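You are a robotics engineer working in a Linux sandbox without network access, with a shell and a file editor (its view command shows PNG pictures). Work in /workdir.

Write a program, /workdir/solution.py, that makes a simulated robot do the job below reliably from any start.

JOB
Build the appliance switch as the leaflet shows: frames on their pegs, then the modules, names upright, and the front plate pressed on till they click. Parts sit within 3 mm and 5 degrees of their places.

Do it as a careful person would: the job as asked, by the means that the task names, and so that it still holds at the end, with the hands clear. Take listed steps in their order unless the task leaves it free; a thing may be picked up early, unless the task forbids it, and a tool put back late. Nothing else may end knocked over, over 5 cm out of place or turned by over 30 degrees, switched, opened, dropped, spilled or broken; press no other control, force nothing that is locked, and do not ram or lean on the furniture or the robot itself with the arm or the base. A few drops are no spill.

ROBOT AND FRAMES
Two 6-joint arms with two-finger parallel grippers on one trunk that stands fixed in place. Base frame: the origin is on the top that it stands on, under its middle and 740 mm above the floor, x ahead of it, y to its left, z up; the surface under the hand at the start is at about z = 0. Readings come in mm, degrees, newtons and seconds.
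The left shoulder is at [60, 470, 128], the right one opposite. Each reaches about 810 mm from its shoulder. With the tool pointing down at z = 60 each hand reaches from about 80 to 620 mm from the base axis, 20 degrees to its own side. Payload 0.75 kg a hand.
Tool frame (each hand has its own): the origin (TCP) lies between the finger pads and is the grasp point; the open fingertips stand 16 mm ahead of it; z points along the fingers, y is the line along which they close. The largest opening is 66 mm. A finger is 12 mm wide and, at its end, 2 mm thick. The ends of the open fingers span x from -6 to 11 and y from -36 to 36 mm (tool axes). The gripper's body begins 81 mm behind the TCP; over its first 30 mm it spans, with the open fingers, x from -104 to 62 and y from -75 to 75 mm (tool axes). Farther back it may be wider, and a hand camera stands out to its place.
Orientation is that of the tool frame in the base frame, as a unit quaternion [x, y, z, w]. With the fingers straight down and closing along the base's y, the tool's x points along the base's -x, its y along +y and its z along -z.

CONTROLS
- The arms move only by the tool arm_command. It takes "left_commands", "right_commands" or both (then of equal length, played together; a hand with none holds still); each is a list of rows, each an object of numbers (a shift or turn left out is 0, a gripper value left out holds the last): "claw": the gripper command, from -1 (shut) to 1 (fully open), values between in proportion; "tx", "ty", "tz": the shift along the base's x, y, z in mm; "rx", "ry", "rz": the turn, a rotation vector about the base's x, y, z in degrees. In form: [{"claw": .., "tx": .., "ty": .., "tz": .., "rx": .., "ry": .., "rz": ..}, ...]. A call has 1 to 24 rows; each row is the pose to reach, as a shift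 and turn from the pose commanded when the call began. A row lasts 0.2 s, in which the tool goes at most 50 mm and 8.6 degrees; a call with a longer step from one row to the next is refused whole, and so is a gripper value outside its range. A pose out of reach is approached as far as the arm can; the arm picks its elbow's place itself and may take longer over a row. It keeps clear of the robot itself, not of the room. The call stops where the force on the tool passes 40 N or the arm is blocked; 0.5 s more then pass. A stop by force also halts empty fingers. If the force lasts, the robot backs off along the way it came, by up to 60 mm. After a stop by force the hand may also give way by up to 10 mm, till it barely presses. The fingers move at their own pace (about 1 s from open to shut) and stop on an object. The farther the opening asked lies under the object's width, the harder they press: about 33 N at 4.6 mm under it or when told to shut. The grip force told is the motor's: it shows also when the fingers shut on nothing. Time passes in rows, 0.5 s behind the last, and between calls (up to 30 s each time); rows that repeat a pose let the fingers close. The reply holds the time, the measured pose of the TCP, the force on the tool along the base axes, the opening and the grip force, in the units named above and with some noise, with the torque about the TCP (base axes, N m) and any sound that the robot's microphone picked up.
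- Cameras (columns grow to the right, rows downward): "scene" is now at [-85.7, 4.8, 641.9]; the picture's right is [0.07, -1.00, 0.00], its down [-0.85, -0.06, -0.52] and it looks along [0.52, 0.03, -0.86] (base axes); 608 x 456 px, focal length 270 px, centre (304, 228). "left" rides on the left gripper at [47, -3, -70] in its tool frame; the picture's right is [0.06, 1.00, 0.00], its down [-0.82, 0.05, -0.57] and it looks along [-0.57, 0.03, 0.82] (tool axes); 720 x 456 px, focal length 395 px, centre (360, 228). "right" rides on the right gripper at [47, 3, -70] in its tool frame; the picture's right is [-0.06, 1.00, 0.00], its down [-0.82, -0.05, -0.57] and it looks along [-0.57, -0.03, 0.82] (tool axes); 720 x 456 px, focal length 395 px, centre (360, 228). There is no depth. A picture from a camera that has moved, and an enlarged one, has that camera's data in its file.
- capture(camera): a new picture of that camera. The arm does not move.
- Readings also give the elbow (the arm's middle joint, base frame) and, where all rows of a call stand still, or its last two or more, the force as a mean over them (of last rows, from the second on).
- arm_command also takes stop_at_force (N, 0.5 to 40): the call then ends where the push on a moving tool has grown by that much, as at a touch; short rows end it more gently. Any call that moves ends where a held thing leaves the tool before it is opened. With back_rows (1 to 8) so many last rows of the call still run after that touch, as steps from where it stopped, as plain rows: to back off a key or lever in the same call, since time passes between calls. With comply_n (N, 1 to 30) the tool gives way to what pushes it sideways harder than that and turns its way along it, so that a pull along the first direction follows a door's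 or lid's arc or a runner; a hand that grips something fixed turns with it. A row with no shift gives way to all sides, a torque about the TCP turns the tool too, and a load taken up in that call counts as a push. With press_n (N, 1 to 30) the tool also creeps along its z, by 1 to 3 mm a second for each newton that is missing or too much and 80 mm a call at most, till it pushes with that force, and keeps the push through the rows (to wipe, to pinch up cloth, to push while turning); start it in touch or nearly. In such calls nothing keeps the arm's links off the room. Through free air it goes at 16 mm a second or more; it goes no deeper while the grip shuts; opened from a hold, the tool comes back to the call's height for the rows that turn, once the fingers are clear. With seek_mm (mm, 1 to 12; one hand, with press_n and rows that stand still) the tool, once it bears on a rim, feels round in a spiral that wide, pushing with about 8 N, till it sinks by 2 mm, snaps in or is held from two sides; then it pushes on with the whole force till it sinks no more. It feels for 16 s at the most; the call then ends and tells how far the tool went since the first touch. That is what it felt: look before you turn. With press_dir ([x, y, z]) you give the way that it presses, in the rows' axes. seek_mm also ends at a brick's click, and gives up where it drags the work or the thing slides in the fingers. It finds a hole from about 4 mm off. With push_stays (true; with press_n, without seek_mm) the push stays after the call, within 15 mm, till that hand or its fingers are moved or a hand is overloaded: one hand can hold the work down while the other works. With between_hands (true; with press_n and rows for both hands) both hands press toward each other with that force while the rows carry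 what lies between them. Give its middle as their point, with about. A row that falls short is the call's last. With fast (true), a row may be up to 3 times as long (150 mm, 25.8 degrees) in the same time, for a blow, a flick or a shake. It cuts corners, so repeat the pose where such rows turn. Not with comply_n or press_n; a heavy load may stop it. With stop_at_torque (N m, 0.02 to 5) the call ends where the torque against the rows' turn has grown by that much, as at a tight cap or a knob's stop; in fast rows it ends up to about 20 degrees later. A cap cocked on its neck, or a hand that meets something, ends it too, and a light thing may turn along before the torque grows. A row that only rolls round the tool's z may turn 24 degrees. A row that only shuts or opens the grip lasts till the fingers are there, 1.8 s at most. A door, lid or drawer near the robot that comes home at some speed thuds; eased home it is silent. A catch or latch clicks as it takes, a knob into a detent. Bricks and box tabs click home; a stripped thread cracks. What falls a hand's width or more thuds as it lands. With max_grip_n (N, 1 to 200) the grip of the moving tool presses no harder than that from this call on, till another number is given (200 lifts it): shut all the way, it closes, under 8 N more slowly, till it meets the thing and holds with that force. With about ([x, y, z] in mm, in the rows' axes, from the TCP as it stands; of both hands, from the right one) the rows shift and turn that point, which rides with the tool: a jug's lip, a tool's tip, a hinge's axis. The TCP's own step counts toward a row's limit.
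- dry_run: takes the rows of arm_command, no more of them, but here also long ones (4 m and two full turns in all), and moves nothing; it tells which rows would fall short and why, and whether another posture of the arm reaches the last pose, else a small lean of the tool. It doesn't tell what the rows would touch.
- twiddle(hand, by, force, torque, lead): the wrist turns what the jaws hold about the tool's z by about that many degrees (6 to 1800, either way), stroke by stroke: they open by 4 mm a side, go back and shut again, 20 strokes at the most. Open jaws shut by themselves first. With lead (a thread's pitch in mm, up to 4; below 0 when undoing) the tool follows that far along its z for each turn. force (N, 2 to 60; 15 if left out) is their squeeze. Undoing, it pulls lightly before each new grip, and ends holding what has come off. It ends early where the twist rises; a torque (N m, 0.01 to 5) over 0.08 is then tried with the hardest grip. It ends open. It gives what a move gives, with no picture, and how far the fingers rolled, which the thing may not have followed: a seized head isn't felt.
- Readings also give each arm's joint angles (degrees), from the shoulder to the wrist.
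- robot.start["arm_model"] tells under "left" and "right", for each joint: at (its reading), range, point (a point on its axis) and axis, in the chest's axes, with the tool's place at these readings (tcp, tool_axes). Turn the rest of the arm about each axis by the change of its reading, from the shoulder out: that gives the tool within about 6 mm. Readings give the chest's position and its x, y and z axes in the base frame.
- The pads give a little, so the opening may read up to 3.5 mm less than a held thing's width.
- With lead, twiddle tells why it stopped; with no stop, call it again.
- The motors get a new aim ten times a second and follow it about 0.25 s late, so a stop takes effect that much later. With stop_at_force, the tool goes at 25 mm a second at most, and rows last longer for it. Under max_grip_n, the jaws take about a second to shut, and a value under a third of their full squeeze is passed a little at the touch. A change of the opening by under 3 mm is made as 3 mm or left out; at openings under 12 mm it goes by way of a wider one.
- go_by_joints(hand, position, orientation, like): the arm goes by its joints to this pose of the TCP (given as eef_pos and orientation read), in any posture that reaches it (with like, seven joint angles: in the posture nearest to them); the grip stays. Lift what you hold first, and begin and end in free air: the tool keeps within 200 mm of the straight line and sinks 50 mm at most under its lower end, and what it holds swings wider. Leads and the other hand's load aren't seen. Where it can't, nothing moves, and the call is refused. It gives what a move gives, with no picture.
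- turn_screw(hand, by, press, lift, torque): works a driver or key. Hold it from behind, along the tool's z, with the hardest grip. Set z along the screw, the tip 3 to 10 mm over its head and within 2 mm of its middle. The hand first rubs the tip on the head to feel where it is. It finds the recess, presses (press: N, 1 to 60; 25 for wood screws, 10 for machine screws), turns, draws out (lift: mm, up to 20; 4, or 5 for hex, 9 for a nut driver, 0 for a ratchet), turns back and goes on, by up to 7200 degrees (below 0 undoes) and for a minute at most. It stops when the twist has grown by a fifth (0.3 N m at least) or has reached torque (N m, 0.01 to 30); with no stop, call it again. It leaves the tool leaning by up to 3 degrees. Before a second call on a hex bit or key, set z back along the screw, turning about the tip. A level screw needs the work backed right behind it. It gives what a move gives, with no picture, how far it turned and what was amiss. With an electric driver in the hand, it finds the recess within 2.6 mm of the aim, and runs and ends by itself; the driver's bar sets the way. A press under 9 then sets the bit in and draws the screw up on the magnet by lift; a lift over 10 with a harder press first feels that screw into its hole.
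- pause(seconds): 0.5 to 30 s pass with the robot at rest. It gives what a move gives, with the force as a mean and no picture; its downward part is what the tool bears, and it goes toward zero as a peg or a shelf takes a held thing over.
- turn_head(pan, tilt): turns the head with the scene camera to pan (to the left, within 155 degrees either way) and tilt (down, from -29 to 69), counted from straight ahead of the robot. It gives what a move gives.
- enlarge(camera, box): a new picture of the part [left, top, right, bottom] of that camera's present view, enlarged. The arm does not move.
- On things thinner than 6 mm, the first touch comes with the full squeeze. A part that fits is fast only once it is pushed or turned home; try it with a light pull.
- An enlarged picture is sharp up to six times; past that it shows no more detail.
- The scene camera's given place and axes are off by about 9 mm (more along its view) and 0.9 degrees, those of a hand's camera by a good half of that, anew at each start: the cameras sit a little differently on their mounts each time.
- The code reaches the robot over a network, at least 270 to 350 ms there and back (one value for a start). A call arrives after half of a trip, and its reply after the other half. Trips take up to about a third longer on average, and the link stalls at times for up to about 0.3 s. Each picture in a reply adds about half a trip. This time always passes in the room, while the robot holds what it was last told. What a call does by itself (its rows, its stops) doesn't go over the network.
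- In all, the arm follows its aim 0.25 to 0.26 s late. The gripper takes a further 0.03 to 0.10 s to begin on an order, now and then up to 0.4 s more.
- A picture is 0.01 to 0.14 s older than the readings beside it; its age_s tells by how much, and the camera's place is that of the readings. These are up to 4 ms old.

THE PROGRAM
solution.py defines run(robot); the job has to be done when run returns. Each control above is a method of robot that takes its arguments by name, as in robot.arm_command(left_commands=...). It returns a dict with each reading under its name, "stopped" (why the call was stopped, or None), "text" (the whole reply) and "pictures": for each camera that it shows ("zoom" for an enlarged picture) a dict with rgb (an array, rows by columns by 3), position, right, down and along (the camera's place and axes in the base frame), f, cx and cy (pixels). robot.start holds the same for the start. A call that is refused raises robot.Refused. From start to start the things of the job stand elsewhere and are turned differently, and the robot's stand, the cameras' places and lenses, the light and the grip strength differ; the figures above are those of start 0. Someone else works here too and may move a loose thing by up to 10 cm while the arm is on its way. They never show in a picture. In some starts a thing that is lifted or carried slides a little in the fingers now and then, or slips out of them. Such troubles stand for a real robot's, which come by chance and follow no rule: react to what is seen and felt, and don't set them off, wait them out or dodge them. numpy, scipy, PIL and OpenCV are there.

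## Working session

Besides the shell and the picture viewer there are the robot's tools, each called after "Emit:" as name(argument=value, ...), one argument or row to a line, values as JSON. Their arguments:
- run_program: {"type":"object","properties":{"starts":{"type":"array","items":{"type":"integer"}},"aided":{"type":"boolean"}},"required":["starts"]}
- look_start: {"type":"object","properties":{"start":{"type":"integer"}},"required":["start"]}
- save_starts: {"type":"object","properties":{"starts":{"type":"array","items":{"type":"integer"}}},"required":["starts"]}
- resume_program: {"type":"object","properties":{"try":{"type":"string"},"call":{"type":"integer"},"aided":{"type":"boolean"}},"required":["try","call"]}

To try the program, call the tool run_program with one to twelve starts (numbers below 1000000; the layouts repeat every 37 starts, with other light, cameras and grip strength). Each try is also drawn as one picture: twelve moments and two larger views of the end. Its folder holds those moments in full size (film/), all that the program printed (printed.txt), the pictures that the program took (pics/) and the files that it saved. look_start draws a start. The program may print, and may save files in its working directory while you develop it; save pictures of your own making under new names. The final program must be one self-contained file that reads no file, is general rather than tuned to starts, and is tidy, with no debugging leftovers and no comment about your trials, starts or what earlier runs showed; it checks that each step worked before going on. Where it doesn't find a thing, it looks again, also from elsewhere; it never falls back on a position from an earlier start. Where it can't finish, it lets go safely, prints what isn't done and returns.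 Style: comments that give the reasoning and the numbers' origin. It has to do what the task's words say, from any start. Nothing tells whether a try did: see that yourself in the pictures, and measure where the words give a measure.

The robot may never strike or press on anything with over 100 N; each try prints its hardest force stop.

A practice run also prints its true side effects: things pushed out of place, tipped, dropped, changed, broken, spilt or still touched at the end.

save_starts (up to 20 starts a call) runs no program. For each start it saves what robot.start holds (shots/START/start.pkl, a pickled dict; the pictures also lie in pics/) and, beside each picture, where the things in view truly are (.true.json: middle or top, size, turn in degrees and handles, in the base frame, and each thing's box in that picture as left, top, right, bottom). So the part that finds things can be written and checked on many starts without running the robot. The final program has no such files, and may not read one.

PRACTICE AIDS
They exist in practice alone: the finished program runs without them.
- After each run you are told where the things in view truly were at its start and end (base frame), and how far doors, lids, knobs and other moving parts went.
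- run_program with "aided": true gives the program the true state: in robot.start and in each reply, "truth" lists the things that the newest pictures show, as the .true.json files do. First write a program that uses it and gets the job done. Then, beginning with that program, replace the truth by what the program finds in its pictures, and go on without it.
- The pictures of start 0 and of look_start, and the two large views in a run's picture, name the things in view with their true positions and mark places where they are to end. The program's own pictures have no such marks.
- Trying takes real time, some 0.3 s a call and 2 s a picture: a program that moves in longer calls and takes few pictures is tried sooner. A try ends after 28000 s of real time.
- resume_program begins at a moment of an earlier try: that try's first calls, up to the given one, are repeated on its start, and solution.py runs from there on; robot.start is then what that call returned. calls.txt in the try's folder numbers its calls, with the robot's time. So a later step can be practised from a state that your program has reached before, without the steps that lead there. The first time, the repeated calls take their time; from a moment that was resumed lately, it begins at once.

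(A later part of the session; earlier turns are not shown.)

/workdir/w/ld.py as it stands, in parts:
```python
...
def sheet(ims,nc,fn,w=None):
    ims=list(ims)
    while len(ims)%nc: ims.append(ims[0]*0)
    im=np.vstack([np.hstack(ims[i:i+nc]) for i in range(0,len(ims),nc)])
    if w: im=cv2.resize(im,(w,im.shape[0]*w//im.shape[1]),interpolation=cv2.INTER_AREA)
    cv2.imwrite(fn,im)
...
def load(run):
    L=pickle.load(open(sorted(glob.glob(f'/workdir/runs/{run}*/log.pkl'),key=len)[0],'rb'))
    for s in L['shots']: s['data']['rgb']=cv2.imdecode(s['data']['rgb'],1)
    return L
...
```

```bash
cd /workdir && cat src/c_vision.py src/c_wfind.py
```

```text
# ---------------------------------------------------------------------------------------------
# Seeing. A shape's edges are projected into a picture and its pose is changed until they lie on
# edges of the right colours. That gives the pose relative to the camera to a few tenths of a mm.
# ---------------------------------------------------------------------------------------------

def bench_colour(rgb):
    """The bench's colour in a picture: the commonest hue that a colour cast could make of it."""
    pixels = cv2.blur(rgb, (5, 5))[::4, ::4].reshape(-1, 3).astype(float)
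    pixels = pixels[(pixels.min(1) > 45) & (pixels.max(1) < 235)]
    cast_by = np.log(pixels[:, ::2] / pixels[:, 1:2] * BENCH[1] / BENCH[::2])
    bins = np.linspace(-0.3, 0.3, 31)
    counts = np.histogram2d(*cast_by.T, bins=(bins, bins))[0]
    u, v = np.meshgrid(bins[1:] - 0.01, bins[1:] - 0.01, indexing="ij")
    # A cast shifts red against blue a good deal, but both together against green only a little.
    odds = cv2.GaussianBlur(counts, (0, 0), 1) * np.exp(-((u + v) / 0.17) ** 2 - ((u - v) / 0.4) ** 2)
    near = np.linalg.norm(cast_by - (u.flat[odds.argmax()], v.flat[odds.argmax()]), axis=1) < 0.05
    return np.median(pixels[near], axis=0) if near.any() else BENCH


def exposed(rgb, bench):
    """The bench's colour in this picture: the cast stays with the camera, the exposure doesn't."""
    pixels = cv2.blur(rgb, (5, 5))[::4, ::4].reshape(-1, 3) / bench
    gains = pixels.mean(1)
    gains = gains[(np.ptp(pixels, axis=1) < 0.08 * gains) & (gains > 0.6) & (gains < 1.6)]
    return bench * (np.percentile(gains, 60) if len(gains) > 300 else 1)


class Picture:
    """A picture with its colour cast taken out, and the camera's pose T in the base frame."""

    def __init__(self, data, T, bench, blockers=()):
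        self.T, self.f, self.blockers = T, data["f"], list(blockers)
        self.centre = np.array([data["cx"], data["cy"]]) - 0.5
        self.rgb = data["rgb"] * (BENCH / exposed(data["rgb"], bench)).astype(np.float32)
        self.size = np.array(self.rgb.shape[1::-1])
        self.sharp = cv2.GaussianBlur(opponent(self.rgb), (0, 0), 0.7)

    @property
    def eye(self):
        return self.T[:3, 3]

    def project(self, points):
        local = apply(inv(self.T), points)
        return local[..., :2] / np.maximum(local[..., 2:], 1) * self.f + self.centre

    def rays(self, pixels):
        pixels = np.atleast_2d(pixels)
        return np.c_[(pixels - self.centre) / self.f, np.ones(len(pixels))] @ self.T[:3, :3].T

    def on_plane(self, pixels, z):
        rays = self.rays(pixels)
        return self.eye + rays * (z - self.eye[2]) / np.minimum(rays[:, 2:], -1e-3)

    def inside(self, pixels, margin=3):
        return ((pixels >= margin) & (pixels < self.size - margin)).all(-1)

    def shows(self, points):
        """Which points lie in the picture and are not behind a finger or a held thing."""
        points = np.atleast_2d(points)
        hidden = cast(self.blockers, self.eye, points - self.eye)[0] < 1
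        return self.inside(self.project(points)) & ~hidden

    def scale(self, point):
        """Pixels to a millimetre at a point."""
        return self.f / max((point - self.eye) @ self.T[:3, 2], 20)


def sample(image, pixels):
    pixels = pixels.astype(np.float32)
    return cv2.remap(image, pixels[..., 0], pixels[..., 1], cv2.INTER_LINEAR,
                     borderMode=cv2.BORDER_REPLICATE)


class Outline:
    """Points on the visible edges of a shape at pose T, with the colour step expected at each."""

    def __init__(self, picture, shape, T, around, spacing):
        solids, eye = moved(shape, T), picture.eye
        ends = []
        for solid in solids:
            facing = (solid.normals @ eye > solid.offsets)[solid.edge_faces].sum(1)
            ends.append(solid.corners[solid.edges[facing == 1 if solid.smooth else facing > 0]])
        ends = np.concatenate(ends)
        flat = picture.project(ends)
        counts = np.clip(np.linalg.norm(flat[:, 1] - flat[:, 0], axis=1) / spacing, 1, 150)
        counts = counts.astype(int)
        share = np.concatenate([(np.arange(n) + 0.5) / n for n in counts])[:, None]
        start, along = np.repeat(ends[:, 0], counts, 0), np.repeat(ends[:, 1] - ends[:, 0], counts, 0)
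        points = start + along * share
        pixels = picture.project(points)
        tangent = unit(picture.project(points + 0.1 * unit(along)) - pixels)
        across = np.c_[-tangent[:, 1], tangent[:, 0]]

        # One ray on the edge tells whether it is hidden, one on each side what colours meet there.
        rays = picture.rays(np.vstack([pixels, pixels + 1.2 * across, pixels - 1.2 * across]))
        depth, paint, normal = cast(solids + list(around) + picture.blockers, eye, rays)
        colours = tone(paint, normal).reshape(3, -1, 3)
        step = colours[1] - colours[2]
        # Two solids that join in one face show no edge; any other step may vary by this much.
        seam = (paint.reshape(3, -1)[1] == paint.reshape(3, -1)[2]) & (np.abs(step).sum(1) < 20)
        play = (colours * SHEEN[paint].reshape(3, -1, 1))[1:].sum(0) * (1, 0.4, 0.4)
        contrast = np.hypot(np.linalg.norm(step, axis=1), 0.5 * np.linalg.norm(play, axis=1))
        keep = depth[:len(points)] > (points - eye) @ picture.T[:3, 2] - 0.3
        keep &= picture.inside(pixels) & (contrast > 40) & ~seam
        if shape[0].paint != PAINTS.index("finger"):
            for side in BOTH:
                beside = picture.rays(pixels + side * 4 * across)
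                keep &= cast(picture.blockers, eye, beside)[1] != PAINTS.index("finger")
        self.local = apply(inv(T), points[keep])
        self.pixels, self.across, self.step = pixels[keep], across[keep], step[keep]
        self.play, self.contrast = play[keep], contrast[keep]
        self.weight = np.minimum(self.contrast / 120, 1)

    def __len__(self):
        return len(self.local)

    def likeness(self, steps, full, some=slice(None)):
        """For colour steps (points by tries by 3): their size in the expected sense, and 0 to 1
        for how like the expected they are, with 1 from a share `full` of its size."""
        step, play = self.step[some, None], self.play[some, None]
        share = ((steps / min(3 * full, 1) - step) * play).sum(2) / ((play ** 2).sum(2) + 1)
        rise = np.maximum((steps * unit(step + play * np.clip(share, -1, 1)[..., None])).sum(2), 0)
        cosine = rise / (np.linalg.norm(steps, axis=2) + 1e-6)
        return rise, cosine ** 3 * np.minimum(rise / (full * self.contrast[some, None]), 1)

    def best_shifts(self, picture, image, T, radius, width):
        """The level shifts of up to `radius` mm that fit best, each with its score."""
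        span = np.arange(0, radius + 1e-3, 0.75 * width / picture.scale(T[:3, 3]))
        span = np.r_[-span[:0:-1], span]
        shifts = np.stack(np.meshgrid(span, span, [0]), -1).reshape(-1, 3)
        some = slice(0, None, 1 + len(self) // 250)
        at = picture.project(apply(T, self.local[some])[:, None] + shifts)
        half = self.across[some, None] * width
        like = self.likeness(sample(image, at + half) - sample(image, at - half), 0.7, some)[1]
        scores = self.weight[some] @ like / self.weight[some].sum()
        scores *= 1 - 0.08 * (shifts ** 2).sum(1) / (radius + 1) ** 2
        peaks = scores == cv2.dilate(scores.reshape(len(span), -1), np.ones((5, 5))).ravel()
        return [(scores[i], shifts[i]) for i in np.argsort(-scores * peaks)[:2] if peaks[i]]

    def nearest_edges(self, picture, reach):
        """For each point: how far off the picture's edge lies (pixels), and how like it is."""
        offsets = np.arange(-reach - 2.5, reach + 2.6, 0.5)
        line = self.pixels[:, None] + self.across[:, None] * offsets[:, None]
        aside = self.across[:, None, ::-1] * (1, -1)
        profile = sum(sample(picture.sharp, line + k * aside) for k in (-1, 0, 1)) / 3
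        # The cameras blur colour twice as much as brightness, so its step is taken twice as wide.
        steps = np.dstack([(profile[:, 6:-2] - profile[:, 2:-6])[..., :1],
                           (profile[:, 8:] - profile[:, :-8])[..., 1:]])
        offsets = offsets[4:-4]
        rise, like = self.likeness(steps, 0.16)
        like = like[:, 1:-1] * (rise[:, 1:-1] >= rise[:, 2:]) * (rise[:, 1:-1] >= rise[:, :-2])
        merit = like * np.sqrt(np.abs(rise[:, 1:-1])) * np.exp(-(offsets[1:-1] / reach) ** 2 * .6)
        i, j = np.arange(len(like)), merit.argmax(1)
        a, b, c = rise[i, j], rise[i, j + 1], rise[i, j + 2]
        peak = np.clip((a - c) / np.minimum(a - 2 * b + c, -1e-6), -1, 1)
        return offsets[j + 1] + peak / 4, like[i, j]


class Match:
    """A fitted pose T, the share of the outline that was found, and the pose's covariance."""

    def __init__(self, T, score=0.0, points=0, spread=None):
        self.T, self.score, self.points, self.spread = T, score, points, spread


def belief(sigma, axes=np.eye(3)):
    """The weight of a guess that is good to sigma (mm, degrees) along and about these axes."""
    both = np.kron(np.eye(2), axes)
    return both @ np.diag(1 / np.square(np.asarray(sigma, float))) @ both.T


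def refine(picture, shape, guess, prior, around=(), start=None, reaches=(10, 7, 5, 3.5, 2.5, 2)):
    """Robust least squares on the edges, held near the guess by the weight `prior`."""
    T = guess if start is None else start
    for reach in reaches:
        outline = Outline(picture, shape, T, around, 5)
        if len(outline) < 12:
            return Match(T)
        offsets, like = outline.nearest_edges(picture, reach)
        points = apply(T, outline.local)
        slopes = np.array([((picture.project(apply(nudge(T, 0.01 * e), outline.local))
                             - outline.pixels) * outline.across).sum(1) for e in np.eye(6)]).T * 100
        # Neighbouring points err alike, so some 60 of them are all that counts.
        trust = outline.weight * like * min(1, 60 / len(points)) / (reach / 5) ** 2
        step = np.zeros(6)
        for softness in (reach, reach / 2, reach / 3, reach / 4, reach / 4):
            weights = trust / (1 + ((offsets - slopes @ step) / softness) ** 2) ** 2
            information = slopes.T @ (slopes * weights[:, None]) + prior
            step = np.linalg.solve(information,
                                   slopes.T @ (weights * offsets) + prior @ gap(guess, T))
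        T = nudge(T, step)
    found = like * np.exp(-((offsets - slopes @ step) / 1.5) ** 2)
    score = outline.weight @ found / outline.weight.sum()
    return Match(T, score, len(outline), np.linalg.inv(information))


def search(picture, shape, guesses, radius, prior, around=(), tries=3):
    """The best match near any of the guesses, each of which may be `radius` mm off."""
    scale = picture.scale(guesses[0][:3, 3])
    width = np.clip(radius * scale / 9, 2, 6)
    image = cv2.GaussianBlur(picture.sharp, (0, 0), width / 2)
    rough = []
    for guess in guesses:
        outline = Outline(picture, shape, guess, around, max(5, 3 * scale))
        if len(outline) >= 12:
            rough += [(score, guess, shifted(guess, shift))
                      for score, shift in outline.best_shifts(picture, image, guess, radius, width)]
    rough.sort(key=lambda entry: -entry[0])
    matches = [refine(picture, shape, guess, prior, around, start)
               for _, guess, start in rough[:tries]]
    return max(matches, key=lambda match: match.score, default=Match(guesses[0]))


def find_mount(side, data, opening):
    """The camera's true pose in the tool's axes, from three outline edges of each open finger.

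    The pose that the robot tells is off by some 5 mm, more than any fit here allows.
    """
    points, ways = [], []
    for s in BOTH:
        front, rear, outer, flank, back = np.array(
            [(8.87, 0, 16), (-0.93, 0, 16), (8.87, 2.07, 16), (16.31, 16.94, -20),
             (-13.77, 3.44, -20)]) * (1, s, 1) + Y * s * opening / 2
        for a, b, sense, share in ((front, rear, s, np.linspace(0.2, 0.85, 8)),
                                   (outer, flank, -s, np.linspace(0.06, 1, 24)),
                                   (rear, back, s, np.linspace(0.06, 1, 24))):
            points.append(a + (b - a) * share[:, None])
            ways.append(np.tile(sense * unit(b - a), (len(share), 1)))
    points, ways = np.vstack(points), np.vstack(ways)
    picture = Picture(data, nominal_mount(side), BENCH)
    light = data["rgb"].sum(2).astype(np.float32)
    tips = np.arange(len(points)) % 56 < 8

    def outline(error):
        picture.T = nudge(nominal_mount(side), error)
        pixels = picture.project(points)
        tangent = unit(picture.project(points + 0.1 * ways) - pixels)
        return pixels, np.c_[-tangent[:, 1], tangent[:, 0]]

    # First each finger by itself, as the shift that puts dark inside its edges and light outside.
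    pixels, across = outline(np.zeros(6))
    shifts = np.mgrid[-51:52:3, -51:52:3].reshape(2, -1).T
    dark, bright = (sample(light, (pixels + 6 * s * across)[:, None] + shifts) + 30 for s in BOTH)
    steps = np.clip(np.log(bright / dark), -0.8, 0.8) * (1 + 2 * tips)[:, None]
    seen = pixels + np.repeat(shifts[steps.reshape(2, 56, -1).sum(1).argmax(1)], 56, 0)
    sigma = np.array([4, 4, 5, 0.35, 0.35, 0.35])
    error = least_squares(lambda e: np.r_[(outline(e)[0] - seen)[tips].ravel() / 3, e / sigma],
                          np.zeros(6)).x
    for reach in (20, 14, 8, 5, 3, 3):
        pixels, across = outline(error)
        offsets = np.arange(-reach, reach + 0.1, 0.5)
        profile = sample(light, pixels[:, None] + across[:, None] * offsets[:, None])
        rise = profile[:, 2:] - profile[:, :-2]
        ratio = rise / (profile[:, :-2] + 60)
        near = np.abs(np.arange(rise.shape[1]) - ratio.argmax(1)[:, None]) <= 2
        weights = near * np.maximum(rise, 0) ** 2 + 1e-6
        seen = pixels + across * (weights @ offsets[1:-1] / weights.sum(1))[:, None]
        good = (ratio.max(1) > 0.08) & picture.inside(pixels)

        def misfit(e):
            off = ((outline(e)[0] - seen) * across).sum(1)[good] * 4 / reach
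            return np.r_[np.sign(off) * np.sqrt(np.log1p(off ** 2)), e / sigma]
        error = least_squares(misfit, error, max_nfev=8).x
    return nudge(nominal_mount(side), error), np.mean(np.abs(misfit(error)[:-6]) < 1) * good.mean()


# ---------------------------------------------------------------------------------------------
# Finding. Pictures are laid over one another in a bird's-eye map of the bench. Where the colours
# in it suit a thing's plan view, that thing's edges are looked for.
# ---------------------------------------------------------------------------------------------

CELL = 4.0
GRID = np.stack(np.meshgrid(np.arange(-20, 700, CELL), np.arange(-640, 680, CELL), indexing="ij"), -1)

# Plan views as rings: paint, height, outer half sizes, inner half sizes, shift along y.
PLANS = {
    "box": [("white", BOX_TOP, (73, 73), (50, 50), 0), ("wood", 11, (100, 95), (78, 78), 0),
            ("bench", 0, (125, 120), (105, 100), 0)],
    "leaflet": [("card", 0, (210, 10), (0, 0), 12), ("bench", 0, (210, 12), (0, 0), -14),
                ("bench", 0, (245, 10), (215, 10), 6), ("card", 0, (210, 10), (175, 10), 12)],
    "frame": [("steel", 12, (66, 26), (48, 18), 0), ("bench", 12, (84, 44), (72, 32), 0)],
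    "plate": [("brass", 15, (73, 73), (51, 48), 0), ("bench", 15, (100, 100), (82, 82), 0)],
    "module": [("white", 28, (14, 14), (0, 0), 0), ("bench", 28, (44, 44), (28, 28), 0)],
}


def paint_likeness(colours, paint):
    """0 to 1 for how like a paint some colours are: by hue, and loosely by brightness."""
    index = PAINTS.index(paint)
    known = TONES[index, 0]
    bright = colours[..., 0] + 10
    hue = np.linalg.norm(colours[..., 1:] / bright[..., None] - known[1:] / (known[0] + 10), axis=-1)
    shade = np.maximum(np.abs(np.log(bright / (known[0] + 10)) - 0.12) - 0.35 - SHEEN[index], 0)
    return np.exp(-(hue / (0.1 + 0.25 * norm(known[1:]) / known[0] * (paint != "bench"))) ** 4
                  - (shade / 0.25) ** 2)


def mask(picture, solids):
    """Where fingers or these solids cover a picture, at a sixth of its size."""
    pixels = np.stack(np.meshgrid(*(np.arange(0, n + 6, 6.0) for n in picture.size)), -1)
    depth = cast(picture.blockers + solids, picture.eye, picture.rays(pixels.reshape(-1, 2)))[0]
    return cv2.dilate(np.float32(depth < 1e4).reshape(pixels.shape[:2]), np.ones((3, 3)))


def birds_eye(pictures, masks, paint, height):
    """Two maps at a height: how much of a paint was seen, and how much was seen at all."""
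    points = np.dstack([GRID, np.full(GRID.shape[:2], float(height))])
    like, seen = np.zeros((2,) + GRID.shape[:2])
    for picture, covered in zip(pictures, masks):
        pixels = picture.project(points)
        steep = unit(picture.eye - points)[..., 2]
        weight = picture.inside(pixels) * (1 - sample(covered, pixels / 6)) * steep ** 6 * (steep > 0.55)
        like += weight * paint_likeness(sample(picture.sharp, pixels), paint)
        seen += weight
    return like / (seen + 0.02), seen / (seen + 0.02)


def propose(pictures, kind, yaws, known, count=1):
    """The likeliest places (score, pose on the bench) for a kind; known solids are masked out."""
    masks = [mask(picture, known) for picture in pictures]
    scores = np.ones((len(yaws),) + GRID.shape[:2])
    for paint, height, outer, inner, shift in PLANS[kind]:
        like, seen = birds_eye(pictures, masks, paint, height)
        half = int((norm(outer) + abs(shift)) / CELL) + 1
        offsets = np.stack(np.mgrid[-half:half + 1, -half:half + 1], -1) * CELL
        for score, yaw in zip(scores, yaws):
            local = np.abs(offsets @ rot(Z * yaw)[:2, :2] - (0, shift))
            ring = 1.0 * ((local < outer).all(-1) & ~(local < inner).all(-1))
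            right, shown = (cv2.filter2D(layer, -1, ring / ring.sum(), borderType=cv2.BORDER_CONSTANT)
                            for layer in (like, seen))
            # What no picture shows counts as 0.3: it speaks neither for a place nor much against.
            score *= np.maximum(right + 0.3 * (1 - shown), 0) ** (1 / len(PLANS[kind]))
    best, places = scores.max(0), []
    for _ in range(count):
        i = np.unravel_index(best.argmax(), best.shape)
        places.append((best[i], pose((*GRID[i], 0), rot(Z * yaws[scores[:, i[0], i[1]].argmax()]))))
        best[np.linalg.norm(GRID - GRID[i], axis=-1) < 32] = 0
    return places


def resting(shape, R, place, floor=0.0):
    """The pose of a shape that is turned by R and lies with its middle over a place."""
    corners = np.vstack([solid.corners for solid in shape]) @ R.T
    middle = (corners.min(0) + corners.max(0)) / 2
    return pose((*(place[:2] - middle[:2]), floor - corners[:, 2].min()), R)


def skyline(solids, points, side=1):
    """The height of the solids' top (side 1) or underside (side -1) at points of the plane z = 0."""
    eye = Z * side * 1e5
    return eye[2] * (1 - cast(solids, eye, points - eye)[0])


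def settled(shape, place, support):
    """How a frame or plate lies that fell on solids at a place: so tilted that it is lowest."""
    plan = np.mgrid[-72:73:6, -72:73:6, 0:1].reshape(3, -1).T
    under = skyline(shape, plan, -1)
    plan, under, T = plan[under < 100], under[under < 100], place
    slopes = np.mgrid[-16:17, -16:17].reshape(2, -1).T * 0.05
    for _ in range(2):      # tilting shortens the plan view, so once more
        points = apply(T, plan) * (1, 1, 0)
        need = np.maximum(skyline(support, points), 0) - under
        lifts = (need - slopes @ (points - place[:3, 3])[:, :2].T).max(1)
        slope = slopes[lifts.argmin()]
        tilt = unit(np.array([slope[1], -slope[0], 0])) * np.degrees(np.arctan(norm(slope)))
        T = nudge(place, np.r_[0, 0, lifts.min(), tilt])
    return T


def leeway(solids, support):
    """How far solids could sink before they rest on the support or the bench; below 0 if they are
    sunk into it. A twentieth of their plan is left out, which may overlap a neighbour by error."""
    corners = np.vstack([solid.corners for solid in solids])
    (x0, y0, _), (x1, y1, _) = corners.min(0), corners.max(0)
    plan = np.mgrid[x0:x1:3, y0:y1:3, 0:1].reshape(3, -1).T
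    gaps = skyline(solids, plan, -1) - np.maximum(skyline(support, plan), 0)
    return np.percentile(gaps[gaps < 1000], 5)


def footprint(T):
    """The pose on the bench under a pose, with its tilt taken out."""
    tilt = unit(np.cross(T[:3, 2], Z)) * angle(T[:3, 2], Z)
    return nudge(T, np.r_[0, 0, -T[2, 3], tilt])


# How a module can rest, and after what turn that looks the same again: upright; on a long side,
# borne by the flange and the foot; on a short side likewise, or by the flange and the head.
RESTS = ((np.eye(3), 180), (rot(Y * 84.3), 360), (rot(X * 77.3), 360), (rot(X * 123), 360),
         (rot(X * 180), 180))


def fallen(family, spot, support):
    """Poses in which a part may lie that fell on the support at a spot."""
    if family != "module":
        return [settled(SHAPES[family], pose(spot, rot(Z * yaw)), support) for yaw in range(0, 180, 12)]
    tipped = rot(Y * 55), 360       # with an edge of its foot in a window
    poses = [resting(BLANK, rot(Z * yaw) @ rest, spot)
             for rest, period in RESTS[:3] + (tipped,) for yaw in range(0, period, 20)]
    return [shifted(T, -Z * leeway(moved(BLANK, T), support)) for T in poses]


def identify(picture, T):
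    """Which module has its blank shape at T, and which way round, by the two ends of its face.

    A switch has its rocker at one end and its lamp at the other; a fuse is brown at both.
    """
    def hue(colour):
        return colour / (colour[0] + 60) * (0, 1, 1) + np.log(colour[0] + 60) * 0.35 * X

    def misfit(end, paint):
        points = apply(T, np.mgrid[-3:4, 8:12, 15:16].reshape(3, -1).T * (1, end, 1))
        seen = np.median(sample(picture.sharp, picture.project(points)[None])[0], axis=0)
        # Blur mixes in some of the white round about, more so at the narrow lamp.
        known, white = TONES[PAINTS.index(paint), 0], TONES[PAINTS.index("white"), 0]
        return min(norm(hue(seen) - hue(known + share * (white - known)))
                   for share in np.linspace(0, 0.6 if paint == "orange" else 0.15, 7))
    options = sorted([(misfit(-end, kind) + misfit(end, "orange"), kind, end)
                      for kind in SWITCHES for end in BOTH]
                     + [(misfit(-1, "brown") + misfit(1, "brown"), "fuse", 1)])
    best, kind, end = options[0]
    IDS.append((best, options[1][0], end))  #DEV
    shown = picture.shows(apply(T, [(x, y, 15) for x in (-5, 5) for y in (-12, 12)])).all()
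    clear = best < min(0.7 * options[1][0], 0.28)    # true faces are off by up to 0.2, grey by 0.35
    if shown and clear and angle(T[:3, 2], picture.eye - T[:3, 3]) < 60:
        return kind, T @ pose(R=rot(Z * 90 * (1 - end)))
    return "module", T


def shows_body(picture, T, around):
    """Whether a fair share of the black body of a module at T is in view, and is black."""
    points = apply(T, np.mgrid[-8:9:4, -16:17:4, -18:-3:4].reshape(3, -1).T)
    paint = cast(moved(BLANK, T) + around, picture.eye, points - picture.eye)[1]
    seen = (paint == PAINTS.index("black")) & picture.shows(points)
    bright = sample(picture.sharp, picture.project(points)[None])[0, :, 0]
    return seen.mean() > 0.25 and np.percentile(bright[seen], 75) < 1.5 * TONES[paint[seen][0], 0, 0]


def recognise(picture, family, place, around, rests=RESTS):
    """A part of this family near a proposed place, as its kind and its match."""
    shape, R = SHAPES[family], place[:3, :3]
    if family == "module":
        groups = [[resting(shape, rot(Z * yaw) @ rest, place[:3, 3]) for yaw in range(0, period, 20)]
                  for rest, period in rests]
        prior = belief((8, 8, 3, 2, 2, 15))
    else:
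        turns = (-8, 0, 8) + ((82, 90, 98) if family == "plate" else ())
        groups = [[pose(place[:3, 3] + Z * 2, rot(Z * turn) @ R) for turn in turns]]
        prior = belief((8, 8, 5, 4, 4, 8))
    match = max((search(picture, shape, guesses, 12, prior, around) for guesses in groups),
                key=lambda match: match.score)
    kind = family
    if family == "module" and match.score > 0.3:
        kind, T = identify(picture, match.T)
        match = refine(picture, SHAPES[kind], T, prior, around, reaches=(3.5, 2.5, 2))
    return kind, match
```

```bash
cd /workdir && cat src/g_plan.py; sed -n 250,700p runs/024_start64/log.txt | grep -v "box hunt" | grep -E "^(!!|DROP|[a-z]|  found)" | cut -c1-200
```

```text
# ---------------------------------------------------------------------------------------------
# Choosing how to hold a part. The hand leans to reach far places and to keep off the leaflet. A
# part that lies on its side, or that no one hold gets to its slot, is first set down elsewhere.
# ---------------------------------------------------------------------------------------------

# The fingers' turn from the part's y; the point (x, z) on it that they aim at, and how far past
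# that their tips go; its width there; the openings to come with and to leave with; the leans.
Grip = namedtuple("Grip", "turn x z past width wide loose leans")
STEEP, ROUND = range(-48, 49, 6), range(-180, 180, 6)
# These leave the fingertips just clear of what the part is fitted on. The first is the best.
FITTING = {"frame": [Grip(0, x, 1.8, 0, 52, 66, 56, STEEP) for x in (0, -24, 24)],
           "plate": [Grip(0, 0, z, 0, 24.8, 40, 28.5, STEEP) for z in (4, 9, 12.5)],
           "module": [Grip(0, 0, 4.5, 0, 34, 48, 42, STEEP)]}
# On the bench a module is held deeper, by its flange's ends; where those are hemmed in, by its
# sides, its head or its body.
SHIFTING = dict(FITTING, module=[Grip(0, 0, 1.5, 5, 45, 58, 55, ROUND),
                                 Grip(90, 0, 4, 6, 24.2, 40, 36, ROUND), FITTING["module"][0],
                                 Grip(0, 0, -12, 1, 36, 46, 44, range(84, 277, 6))])
SHUT = Grip(0, 0, PLATE_TOP, 0, 0, 50, 0, range(-36, 37, 6))    # for pressing on the plate
BACK = pose((0, 0, -45))    # from here the hand's camera sees the whole of what it is about to take
HOPELESS = 60.0             # a cost from which a way of doing something is ruled out


class Hold:
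    """One way to hold a part; `tool` is the tool's pose in the part's axes."""

    def __init__(self, arm, grip, flip, lean):
        self.arm, self.grip, self.flip, self.lean = arm, grip, flip, lean
        R = attitude(grip.turn + flip, lean)
        # Leaning lowers a corner of each fingertip, so in a shallow grip the tips go up by as much.
        rise = 0 if grip.past else 7 * abs(np.sin(np.radians(lean)))
        self.tool = pose((grip.x, 0, grip.z + rise) - R @ (TIP - Z * grip.past), R)

    def resembles(self, other):
        return ((self.arm, self.grip, self.flip) == (other.arm, other.grip, other.flip)
                and abs(self.lean - other.lean) < 12)

    def slant(self, T):
        """A price on leaning with the part at T; past 50 degrees the hand would meet the bench."""
        slant = np.degrees(acos(min(max(-T[2, :3] @ self.tool[:3, 2], -1), 1)))
        return (slant / 28) ** 2 if slant < 50 else np.inf

    def strain(self, T):
        """The arm's strain with the part at T and on the way there, with the price on leaning."""
        if self.slant(T) == np.inf:
            return np.inf
        tool = T @ self.tool
        return max(self.arm.strain(tool), self.arm.strain(tool @ BACK) / 2) + self.slant(T)

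    def cramp(self, T, things, support):
        """A price on a lack of room. The fingertips are meant to come close to `support`."""
        hand, rooms = hand_balls(self.grip.wide), []
        for tool in (T @ self.tool, T @ self.tool @ BACK):
            balls = self.arm.balls(tool, hand)
            as_read = self.arm.balls(chain(self.arm.side, self.arm.reading_for(tool))[0], hand)
            rooms += [clearance(balls, things), clearance(balls[balls[:, 3] > 1.5], support),
                      clearance(as_read, GUARD)]
        return (max(12 - min(rooms), 0) / 4) ** 2 + max(2 - min(rooms), 0) * 10


def all_holds(arms, grips):
    """(cost, hold) for every hold; the later a grip is listed, the more it costs."""
    return [(2 * min(i, 2), Hold(arm, grip, flip, lean)) for i, grip in enumerate(grips)
            for arm in arms for flip in (0, 180) for lean in grip.leans]


def cost_of(option):
    return option[0]


def cheapest(options, extra, count=1):
    """The best of (cost, ...) options once a slow extra cost, never negative, is added."""
    best = []
    for option in sorted(options, key=cost_of):
        if option[0] >= (best[-1][0] if len(best) == count else HOPELESS):
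            break
        best = sorted(best + [(option[0] + extra(*option[1:]),) + option[1:]], key=cost_of)[:count]
    return [option for option in best if option[0] < HOPELESS]


class Planner(Scene):
    def pick_cost(self, hold, part, things):
        again = sum(hold.resembles(other) for other in part.failed)
        return 4 * again ** 2 + hold.cramp(part.T, things, TABLE)

    def fitting_holds(self, slot, grips):
        """Holds for a part in a slot, as (cost, hold, the part's pose). Only a switch has a top
        and a bottom end; the other parts are the same after half a turn."""
        things, support = self.fixed(), moved(self.assembly(), self.box)
        goals = [self.box @ slot.nominal @ pose(R=rot(Z * turn))
                 for turn in ((0,) if slot.kind in SWITCHES else (0, 180))]
        options = [(cost + 2 * hold.strain(goal), hold, goal)
                   for cost, hold in all_holds(self.arms, grips) for goal in goals]
        return cheapest(options, lambda hold, goal: hold.cramp(goal, things, support), 100)

    def plan_fitting(self, part, slot):
        """(cost, hold, goal) for taking a part straight to its slot, or None."""
        things = self.things(part)
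        options = [(cost + hold.strain(part.T) + angle(goal[:3, 0], part.T[:3, 0]) / 90, hold, goal)
                   for cost, hold, goal in self.fitting_holds(slot, FITTING[part.family])]
        best = cheapest(options, lambda hold, goal: self.pick_cost(hold, part, things))
        return best[0] if best and (part.upright or part.family != "module") else None

    def plan_shifting(self, part, slot, hold=None):
        """(cost, hold, place) for standing a part where it can well be taken to its slot from.

        A module that can't be stood up from where it lies is first laid where it can.
        """
        things, holds = self.things(part), all_holds(self.arms, SHIFTING[part.family])
        picks = [(0, hold)] if hold else cheapest(
            [(cost + hold.strain(part.T), hold) for cost, hold in holds],
            lambda hold: self.pick_cost(hold, part, things), 60)
        fitting = [option[:2] for option in self.fitting_holds(slot, FITTING[part.family])
                   if angle(option[2][:3, 0], self.box[:3, 0]) < 90]
        plans = self.places(part, np.eye(3), picks, fitting, things)
        if part.family == "module" and not (plans and plans[0][0] < 18):
            for rest in (RESTS[1][0], RESTS[1][0].T):
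                raising = [(8 + cost + hold.slant(pose()), hold) for cost, hold in holds]
                plans += self.places(part, rest, picks, raising, things)
        return min(plans, key=cost_of)[:3] if plans else None

    def places(self, part, rest, firsts, seconds, things):
        """The best place, if any, to rest a part with one of the first holds, so that one of the
        second can take it from there."""
        firsts, seconds = (sorted(holds, key=lambda option: option[0] + option[1].slant(pose(R=rest)))[:8]
                           for holds in (firsts, seconds))
        shape = SHAPES[part.kind]
        free = (self.bare > (32 if part.family == "module" else 80)) & (np.abs(GRID[..., 0] - 260) < 180)
        ways = [(norm(spot - part.T[:2, 3]) + norm(spot - self.box[:2, 3]) / 2, spot)
                for spot in GRID[::9, ::9][free[::9, ::9]]]
        options = []
        for yaw in range(0, 360, 30):
            turned = resting(shape, rot(Z * yaw) @ rest, np.zeros(3))
            for way, spot in sorted(ways, key=cost_of)[:70]:
                place = shifted(turned, (*spot, 0))
                first, second = (min([(cost + hold.strain(place), hold) for cost, hold in holds],
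                                     key=cost_of, default=(np.inf, None)) for holds in (firsts, seconds))
                options.append((first[0] + second[0] + way / 300, first[1], place, second[1]))

        def cramp(first, place, second):
            room = clearance(load_balls(moved(shape, place)), things)
            return (max(25 - room, 0) / 3) ** 2 + sum(hold.cramp(place, things, TABLE)
                                                      for hold in (first, second))
        return cheapest(options, cramp)
blue switch : module [ 415.4 -426.8   13.9] direct None shift (5.5, 'right', 45, 180, 42, array([ 412., -424.]), 150) call 385 shot 102
blue switch : module [ 411.4 -423.9   18.1] direct (1.3, 'right', 180, 0) shift None call 410 shot 105
blue switch : blue [ 413.2 -426.9   24.4] direct (0.7, 'right', 180, 0) shift None call 412 shot 106
DROP [324.8 -75.4  83.3] -92.83366757918594 108
!! blue switch: test drop
blue switch : blue [ 412.5 -424.4   24.2] direct (1.7, 'right', 180, 0) shift None call 439 shot 109
green switch : green [ 368.8 -276.6   23.2] direct (0.0, 'right', 180, 0) shift None call 474 shot 114
fuse 1 : fuse [ 185.4 -227.7   24.7] direct (0.1, 'right', 0, 0) shift None call 503 shot 119
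DROP [244.6 -19.6  99.2] 75.52287128544722 121
!! fuse 1: test drop
  found plate [251.7 348.    1.1] 61 0 0.84
  found fuse [  86.1 -281.4   24.9] 121 1 0.93
  found fuse [ 156.9 -342.8   26.1] 72 1 0.88
  found fuse [ 234.4 -350.6   24.2] 149 0 0.87
  found fuse [239.2 -19.3  83.1] 80 8 0.67
  found plate [253.2 348.3  -2.4] 61 0 0.77
  found fuse [  85.1 -282.6   24.9] 121 2 0.92
  found fuse [ 233.5 -351.3   24.5] 149 0 0.9
  found fuse [ 156.7 -344.6   24.4] 72 2 0.82
  found module [325.1  -0.1  66.8] 114 84 0.72
  found fuse [239.4 -19.4  84.2] 81 8 0.71
fuse 1 : fuse [239.4 -19.4  84.2] direct (0.2, 'right', 0, 0) shift None call 557 shot 152
fuse 2 : module [329.9   0.3  59.9] direct None shift (15.0, 'left', 34, 180, 48, array([124., 152.]), 90) call 596 shot 158
!! fuse 2: the fingers shut to 44 mm, not 34
fuse 2 : module [329.5 -11.3  60.8] direct None shift (14.9, 'left', 34, 0, -48, array([160., 152.]), 90) call 610 shot 159
fuse 2 : fuse [ 233.5 -351.3   24.5] direct (0.7, 'right', 180, 0) shift None call 613 shot 160
fuse 3 : fuse [  85.1 -282.6   24.9] direct (0.4, 'right', 0, 0) shift None call 648 shot 165
DROP [271.3 -99.5  84.5] 98.49347374506905 167
!! fuse 3: test drop
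  found plate [253.  349.4   1.4] 61 1 0.78
  found module [ 157.7 -342.9   24.9] 72 1 0.92
  found module [161.9 277.2  17.4] 78 81 0.79
  found black [293.6 -53.1  87.3] -89 5 0.66
fuse 3 : black [293.6 -53.1  87.3] direct None shift (1.0, 'right', 45, 180, 0, array([ 304., -208.]), 0) call 689 shot 183
fuse 3 : module [ 157.7 -342.9   24.9] direct (0.2, 'right', 0, 0) shift None call 691 shot 184
fuse 3 : fuse [ 159.6 -344.6   23.2] direct (0.2, 'right', 0, 0) shift None call 693 shot 185
!! fuse 3: the right arm stopped: stopped in row 6 (right hand): the force on the tool passed its limit at 46 N (the readings are from after the stop); the commanded pose is now the measured one
fuse 3 : fuse [ 161.  -314.2   23.1] direct (1.0, 'right', 0, 0) shift None call 718 shot 189
!! fuse 3: the right arm stopped: stopped in row 3 (right hand): the force on the tool passed its limit at 44 N (the readings are from after the stop); the commanded pose is now the measured one
fuse 3 : fuse [ 162.2 -312.8   23. ] direct (1.0, 'right', 0, 0) shift None call 746 shot 193
!! fuse 3: the right arm stopped: stopped in row 3 (right hand): the force on the tool passed its limit at 43 N (the readings are from after the stop); the commanded pose is now the measured one
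fuse 3 : fuse [ 160.7 -315.5   23. ] direct (1.0, 'right', 0, 0) shift None call 777 shot 197
!! fuse 3: the right arm stopped: stopped in row 2 (right hand): the force on the tool passed its limit at 45 N (the readings are from after the stop); the commanded pose is now the measured one
fuse 3 : fuse [ 161.4 -316.1   22.7] direct (1.0, 'right', 0, 0) shift None call 807 shot 201
!! fuse 3: the right arm stopped: stopped in row 6 (right hand): the force on the tool passed its limit at 53 N (the readings are from after the stop); the commanded pose is now the measured one
fuse 3 : fuse [ 162.4 -312.5   23. ] direct (1.0, 'right', 0, 0) shift None call 834 shot 205
!! fuse 3: the right arm stopped: stopped in row 3 (right hand): the force on the tool passed its limit at 46 N (the readings are from after the stop); the commanded pose is now the measured one
fuse 4 : fuse [ 161.5 -315.    22.8] direct (1.0, 'right', 0, 0) shift None call 862 shot 209
```

```bash
cd /workdir && for r in 017 018 019 021; do for d in runs/${r}_*; do echo "$d: $(grep -c '^!!' $d/log.txt) $(grep '^!!' $d/log.txt | grep -v 'is built' | cut -c4-110 | tr '\n' '|')"; done; done; ls shots | tr '\n' ' '; ls shots/5 shots/5/pics
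```

```text
runs/017_start1: 0 
runs/018_start40: 2 near frame: the frame is no longer where it was|red switch: something lies where the module was to be set down|
runs/018_start41: 3 red switch: the right arm stopped: stopped in row 4 (right hand): the force on the tool passed its limit at|fuse 1: there is no clear way for the left arm|fuse 2: the right arm stopped: stopped in row 6 (right hand): the force on the tool passed its limit at 40 |
runs/018_start42: 0 
runs/018_start43: 1 front plate: the plate is no longer where it was|
runs/018_start44: 0 
runs/018_start45: 1 red switch: the right arm stopped: stopped in row 4 (right hand): the force on the tool passed its limit at|
runs/018_start46: 1 black switch: the right arm stopped: stopped in row 6 (right hand): the force on the tool passed its limit |
runs/018_start47: 0 
runs/019_start48: 2 far frame: the left arm stopped: stopped in row 5 (left hand): the held thing left the tool; the commanded |far frame: the left arm stopped: stopped in row 4 (left hand): the held thing left the tool; the commanded |
runs/019_start50: 1 red switch: the module is no longer where it was|
runs/019_start51: 2 fuse 4: the fingers shut to 0 mm, not 34|fuse 4: the fuse is no longer where it was|
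runs/019_start52: 0 
runs/019_start53: 0 
runs/019_start54: 0 
runs/019_start55: 0 
runs/019_start56: 0 
runs/019_start57: 1 front plate: the left arm stopped: stopped in row 6 (left hand): the held thing left the tool; the commande|
runs/019_start58: 0 
runs/021_start59: 0 
runs/021_start60: 0 
runs/021_start61: 1 near frame: the frame is no longer where it was|
runs/021_start62: 3 blue switch: the fingers do not get round the part|blue switch: the fingers do not get round the part|blue switch: the fingers do not get round the part|
runs/021_start63: 2 fuse 4: the module is no longer where it was|fuse 4: something lies where the module was to be set down|
runs/021_start64: 11 fuse 4: the fingers do not get round the part|fuse 4: the fingers do not get round the part|fuse 4: the fingers do not get round the part|fuse 4: the fingers do not get round the part|fuse 4: the fingers do not get round the part|fuse 4: the right arm does not get there|fuse 4: the fingers do not get round the part|fuse 4: the fingers do not get round the part|fuse 4: the fingers do not get round the part|fuse 4: the fingers do not get round the part|fuse 4: the right arm does not get there|
runs/021_start66: 0 
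runs/021_start68: 2 red switch: no hold was found for the module|fuse 1: the fingers shut to 39 mm, not 34|
runs/021_start69: 1 far frame: the frame is no longer where it was|
runs/021_start70: 0 
runs/021_start73: 0 
0 1 10 11 12 13 14 15 16 17 18 19 2 20 21 22 23 24 25 26 27 28 29 3 30 31 32 33 34 35 36 4 5 6 7 8 9 shots/5:
pics
start.pkl

shots/5/pics:
000_left.json
000_left.png
000_left.true.json
000_right.json
000_right.png
000_right.true.json
000_scene.json
000_scene.png
000_scene.true.json
```

```bash
cd /workdir && grep -v "box hunt" runs/024_start63/log.txt | grep -E "^(!!|DROP|[a-z]|  found|   anew|   it is)" | cut -c1-170 | tail -60
```

```text
red switch : red [ 377.6 -353.7   23.3] direct (1.0, 'right', 0, 0) shift None call 232 shot 112
black switch : black [ 344.4 -203.    24.7] direct (0.1, 'right', 0, 0) shift None call 271 shot 117
blue switch : module [ 237.3 -200.8   14. ] direct None shift (10.6, 'right', 45, 180, 48, array([ 124., -172.]), -90) call 304 shot 122
   anew module 0.64 0.64  #122
blue switch : module [ 124.3 -173.    23.3] direct (0.0, 'right', 180, 0) shift None call 326 shot 125
   it is fuse  #125
blue switch : module [ 227.  -105.2   29.6] direct None shift (34.9, 'right', 24.2, 0, 36, array([ 232., -208.]), -90) call 328 shot 126
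   anew module 0.66 0.29  #126
blue switch : module [ 229.2 -107.7   22.3] direct (58.0, 'right', 180, 0) shift (50.0, 'left', 24.2, 0, 24, array([ 160., -100.]), 0) call 331 shot 127
!! blue switch: a module's face is not made out
blue switch : module [ 230.5 -107.6   22.3] direct (58.1, 'right', 0, 6) shift (46.1, 'right', 45, 0, -24, array([ 232., -208.]), -90) call 335 shot 128
   anew module 0.58 0.11  #128
!! blue switch: the module is no longer where it was
  found plate [333.1 386.2   1.1] 52 0 0.81
  found fuse [ 152.7 -226.4   26.1] 90 1 0.93
  found fuse [ 122.9 -173.4   25. ] 90 0 0.91
  found green [ 378.6 -282.4   24.9] -104 0 0.86
  found fuse [ 206.5 -348.5   24.5] 65 0 0.86
  found fuse [ 298.5 -278.8   23.9] 119 0 0.86
  found plate [333.1 385.2   1.6] 52 0 0.86
  found fuse [ 206.9 -349.    24.4] 65 1 0.9
  found fuse [ 154.2 -226.6   24.4] 89 0 0.9
  found fuse [ 298.9 -280.    24.6] 120 0 0.89
  found module [ 338.8 -412.6   13.3] 74 83 0.84
  found green [ 378.9 -283.    24. ] -103 1 0.83
  found fuse [ 122.2 -173.5   25.2] 90 0 0.8
blue switch : module [ 338.8 -412.6   13.3] direct None shift (7.9, 'right', 45, 180, 48, array([ 340., -424.]), 180) call 373 shot 156
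blue switch : module [ 340.1 -423.9   23.2] direct (1.0, 'right', 180, 0) shift None call 397 shot 159
   it is blue  #159
blue switch : blue [ 339.1 -424.1   23.3] direct (1.0, 'right', 0, 0) shift None call 399 shot 160
DROP [ 322.2 -142.5   92.9] -101.35153378307702 162
!! blue switch: test drop
  found plate [330.5 386.4   0.8] 52 0 0.83
  found fuse [ 122.6 -172.5   25.1] 90 0 0.97
  found module [ 245.  -271.6   13.9] -43 83 0.9
  found fuse [ 152.8 -225.7   24.2] 89 0 0.88
  found fuse [ 206.5 -347.6   25.2] 65 1 0.85
  found green [ 378.4 -281.4   24.8] -104 0 0.84
  found fuse [ 296.9 -278.6   24.9] 119 1 0.79
green switch : green [ 378.4 -281.4   24.8] direct (0.2, 'right', 180, 0) shift None call 426 shot 174
fuse 1 : fuse [ 122.6 -172.5   25.1] direct (0.0, 'right', 180, 0) shift None call 458 shot 179
DROP [267.  -80.  100.7] 92.07606743281498 181
!! fuse 1: test drop
  found plate [333.  386.1   0.9] 52 0 0.81
  found fuse [ 152.6 -226.2   25.7] 89 1 0.95
  found fuse [ 205.9 -349.2   23.7] 64 2 0.86
  found fuse [ 298.5 -278.9   24. ] 119 0 0.86
  found module [ 245.6 -272.3   14.3] -36 81 0.85
  found fuse [269.8 -84.8  78.3] 94 1 0.94
fuse 1 : fuse [269.8 -84.8  78.3] direct (0.1, 'right', 0, 0) shift None call 492 shot 197
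fuse 2 : fuse [ 152.6 -226.2   25.7] direct (0.0, 'right', 0, 0) shift None call 521 shot 202
fuse 3 : fuse [ 298.5 -278.9   24. ] direct (0.3, 'right', 0, 0) shift None call 552 shot 207
DROP [ 253.9 -142.4   82.3] 93.44709950217259 209
!! fuse 3: test drop
  found plate [333.2 385.2   1.5] 52 0 0.86
  found fuse [ 206.8 -349.    24.4] 65 1 0.89
  found module [ 244.7 -276.4   13.6] -29 83 0.87
  found fuse [ 217.2 -218.3   23.9] 153 1 0.81
fuse 3 : fuse [ 217.2 -218.3   23.9] direct (0.7, 'right', 180, 0) shift None call 582 shot 220
fuse 4 : fuse [ 206.8 -349.    24.4] direct (0.3, 'right', 0, 0) shift None call 634 shot 227
```

```bash
cd /workdir && cp -r src w/src_v21 && cat w/sub.py w/v.py w/ld.py && ls runs/024_start62 runs/024_start62/pics | head -30; cat shots/5/pics/000_scene.true.json | head -60
```

```text
def sub(f,*pairs):
    f='/workdir/src/'+f; s=open(f).read()
    for a,b in zip(pairs[::2],pairs[1::2]):
        assert s.count(a)==1,(f,a,s.count(a)); s=s.replace(a,b)
    open(f,'w').write(s)
exec(open('/workdir/w/ld.py').read())
# usage: v.py run shots [zoom]  -> w/a.png with the logged fits drawn in
L=load(sys.argv[1]+'/' if 0 else sys.argv[1]); ims=[]
COL=[(255,0,255),(0,255,255),(255,255,0),(0,0,255)]
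for i in eval(sys.argv[2]):
    s=L['shots'][i]; p=shotpic(s); im=np.clip(p.rgb[...,::-1],0,255).astype('u1').copy(); txt='%d'%i
    for c,(tag,sh,T,sc) in zip(COL,s['fits'] if len(sys.argv)<4 else []):
        sh=[unsolid(d) for d in sh]; o=Outline(p,sh,T,(),4); txt+=' %s %.2f'%(tag,sc)
        for u in o.pixels: cv2.circle(im,tuple(np.round(u*8).astype(int)),6,c,-1,cv2.LINE_AA,3)
        if tag=='held': p.blockers+=moved(sh,T)
    cv2.putText(im,txt,(4,im.shape[0]-8),0,0.6,(0,255,255),2); ims.append(im)
sheet(ims,2,'/workdir/w/a.png')
import glob,pickle,sys,time,json
for f in sorted(glob.glob('/workdir/src/[a-y]_*.py')): exec(compile(open(f).read(),f,'exec'))
np.set_printoptions(precision=2,suppress=True,linewidth=200)
SIDE=dict(left=-1,right=1)
def overlay(pic,items,k=1,text=''):
    im=cv2.resize(np.clip(pic.rgb[...,::-1],0,255).astype('u1'),None,fx=k,fy=k,interpolation=cv2.INTER_CUBIC)
    for it in items:
        o=Outline(pic,it[0],it[1],it[2] if len(it)>2 else (),3)
        for u in o.pixels: cv2.circle(im,tuple(np.round(((u+.5)*k-.5)*8).astype(int)),6,(255,0,255),-1,cv2.LINE_AA,3)
    cv2.putText(im,text,(4,im.shape[0]-8),0,0.6,(0,255,255),2)
    return im
def sheet(ims,nc,fn,w=None):
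    ims=list(ims)
    while len(ims)%nc: ims.append(ims[0]*0)
    im=np.vstack([np.hstack(ims[i:i+nc]) for i in range(0,len(ims),nc)])
    if w: im=cv2.resize(im,(w,im.shape[0]*w//im.shape[1]),interpolation=cv2.INTER_AREA)
    cv2.imwrite(fn,im)
def readpose(r,h): return pose(r[h+'_eef_pos'],Rotation.from_quat(r[h+'_orientation']).as_matrix())
TRACE=[];SHOTS=[]
def load(run):
    L=pickle.load(open(sorted(glob.glob(f'/workdir/runs/{run}*/log.pkl'),key=len)[0],'rb'))
    for s in L['shots']: s['data']['rgb']=cv2.imdecode(s['data']['rgb'],1)
    return L
def unsolid(d):
    s=Solid.__new__(Solid); s.__dict__.update(d); return s
def shotpic(s):
    T=s['T']; return Picture(s['data'],T,s['bench'],moved(fingers(s['opening']),T@inv(s['mount'])))
def note(*a): pass
def say(*a): print(*a)
IDS=[]
def truth(s):
    out={}
    for f in glob.glob(f'/workdir/shots/{s%37}/pics/*.true.json'):
        for t in json.load(open(f))['things']: out[t['name'],tuple(t['centre'])]=t
    return list(out.values())
def middle(shape,T):
    c=np.vstack([s.corners for s in shape]); return apply(T,(c.min(0)+c.max(0))/2)
runs/024_start62:
calls.txt
film
film.png
log.pkl
log.txt
pics
printed.txt
solution.py

runs/024_start62/pics:
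000_left.json
000_left.png
000_right.json
000_right.png
000_scene.json
000_scene.png
004_left.json
004_left.png
006_left.json
006_left.png
009_left.json
009_left.png
012_left.json
012_left.png
016_right.json
016_right.png
019_right.json
019_right.png
022_right.json
{"time_s": 0.0, "things": [{"name": "grid frame", "centre": [211.0, 198.0, 12.0], "size": [132.0, 52.0, 8.0], "yaw": -91.0, "tilt": 0, "foot_top_z": [8.0, 16.0], "box": [192, 224, 253, 254]}, {"name": "grid frame", "centre": [295.0, 215.0, 12.0], "size": [132.0, 52.0, 8.0], "yaw": -90.0, "tilt": 0, "foot_top_z": [8.0, 16.0], "box": [207, 197, 264, 229]}, {"name": "red switch module", "centre": [274.0, -302.0, 20.0], "size": [24.0, 45.0, 39.0], "yaw": -79.0, "tilt": 0, "foot_top_z": [0.0, 39.0], "box": [433, 277, 448, 301]}, {"name": "fuse module", "centre": [186.0, -169.0, 18.0], "size": [24.0, 45.0, 37.0], "yaw": -71.0, "tilt": 0, "foot_top_z": [0.0, 37.0], "box": [360, 285, 373, 308]}, {"name": "black switch module", "centre": [297.0, -184.0, 20.0], "size": [24.0, 45.0, 39.0], "yaw": -73.0, "tilt": 0, "foot_top_z": [0.0, 39.0], "box": [385, 253, 398, 275]}, {"name": "fuse module", "centre": [89.0, -98.0, 18.0], "size": [24.0, 45.0, 37.0], "yaw": -104.0, "tilt": 0, "foot_top_z": [0.0, 37.0], "box": [304, 304, 328, 330]}, {"name": "blue switch module", "centre": [374.0, -349.0, 20.0], "size": [24.0, 45.0, 39.0], "yaw": -57.0, "tilt": 0, "foot_top_z": [0.0, 39.0], "box": [466, 254, 483, 276]}, {"name": "fuse module", "centre": [207.0, -264.0, 12.0], "size": [24.0, 45.0, 37.0], "yaw": 77.0, "tilt": 84, "foot_top_z": [-2.0, 26.0], "box": [401, 295, 423, 318]}, {"name": "green switch module", "centre": [281.0, -232.0, 20.0], "size": [24.0, 45.0, 39.0], "yaw": -90.0, "tilt": 0, "foot_top_z": [0.0, 39.0], "box": [401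, 264, 419, 288]}, {"name": "fuse module", "centre": [99.0, -305.0, 18.0], "size": [24.0, 45.0, 37.0], "yaw": -54.0, "tilt": 0, "foot_top_z": [0.0, 37.0], "box": [406, 338, 425, 364]}, {"name": "brass front plate", "centre": [307.0, 397.0, 8.0], "size": [146.0, 146.0, 15.0], "yaw": 23.0, "tilt": 0, "foot_top_z": [0.0, 15.0], "box": [139, 168, 209, 212]}, {"name": "grid switch leaflet", "centre": [467.0, -77.0, 133.0], "size": [420.0, 193.0, 265.0], "yaw": -97.0, "tilt": 0, "foot_top_z": [0.0, 265.0], "box": [281, 88, 473, 267]}]}
```

View /workdir/start0/pics/000_scene.png

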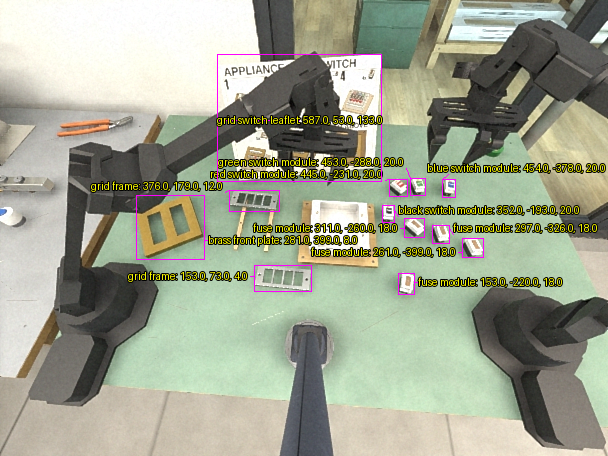

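```bash
cd /workdir && cat > w/t50.py <<'E'
exec(open('/workdir/w/ld.py').read())
ims=[]
for s in range(37):
    im=cv2.imread(f'/workdir/shots/{s}/pics/000_scene.png')
    t=[t for t in json.load(open(f'/workdir/shots/{s}/pics/000_scene.true.json'))['things'] if 'leaflet' in t['name']][0]
    l,tp,r,b=t['box']; c=im[max(tp,0):tp+int((b-tp)*0.85),max(l,0):r]
    c=cv2.resize(c,(260,200),interpolation=cv2.INTER_CUBIC); cv2.putText(c,str(s),(4,190),0,0.6,(0,255,255),2); ims.append(c)
sheet(ims,7,'/workdir/w/a.png')
E
python3 w/t50.py; ls runs/024_start62/film
```

```text
00_0s.png
01_40s.png
02_104s.png
03_148s.png
04_223s.png
05_342s.png
06_524s.png
07_805s.png
08_942s.png
09_1101s.png
10_1357s.png
11_1579s.png
```

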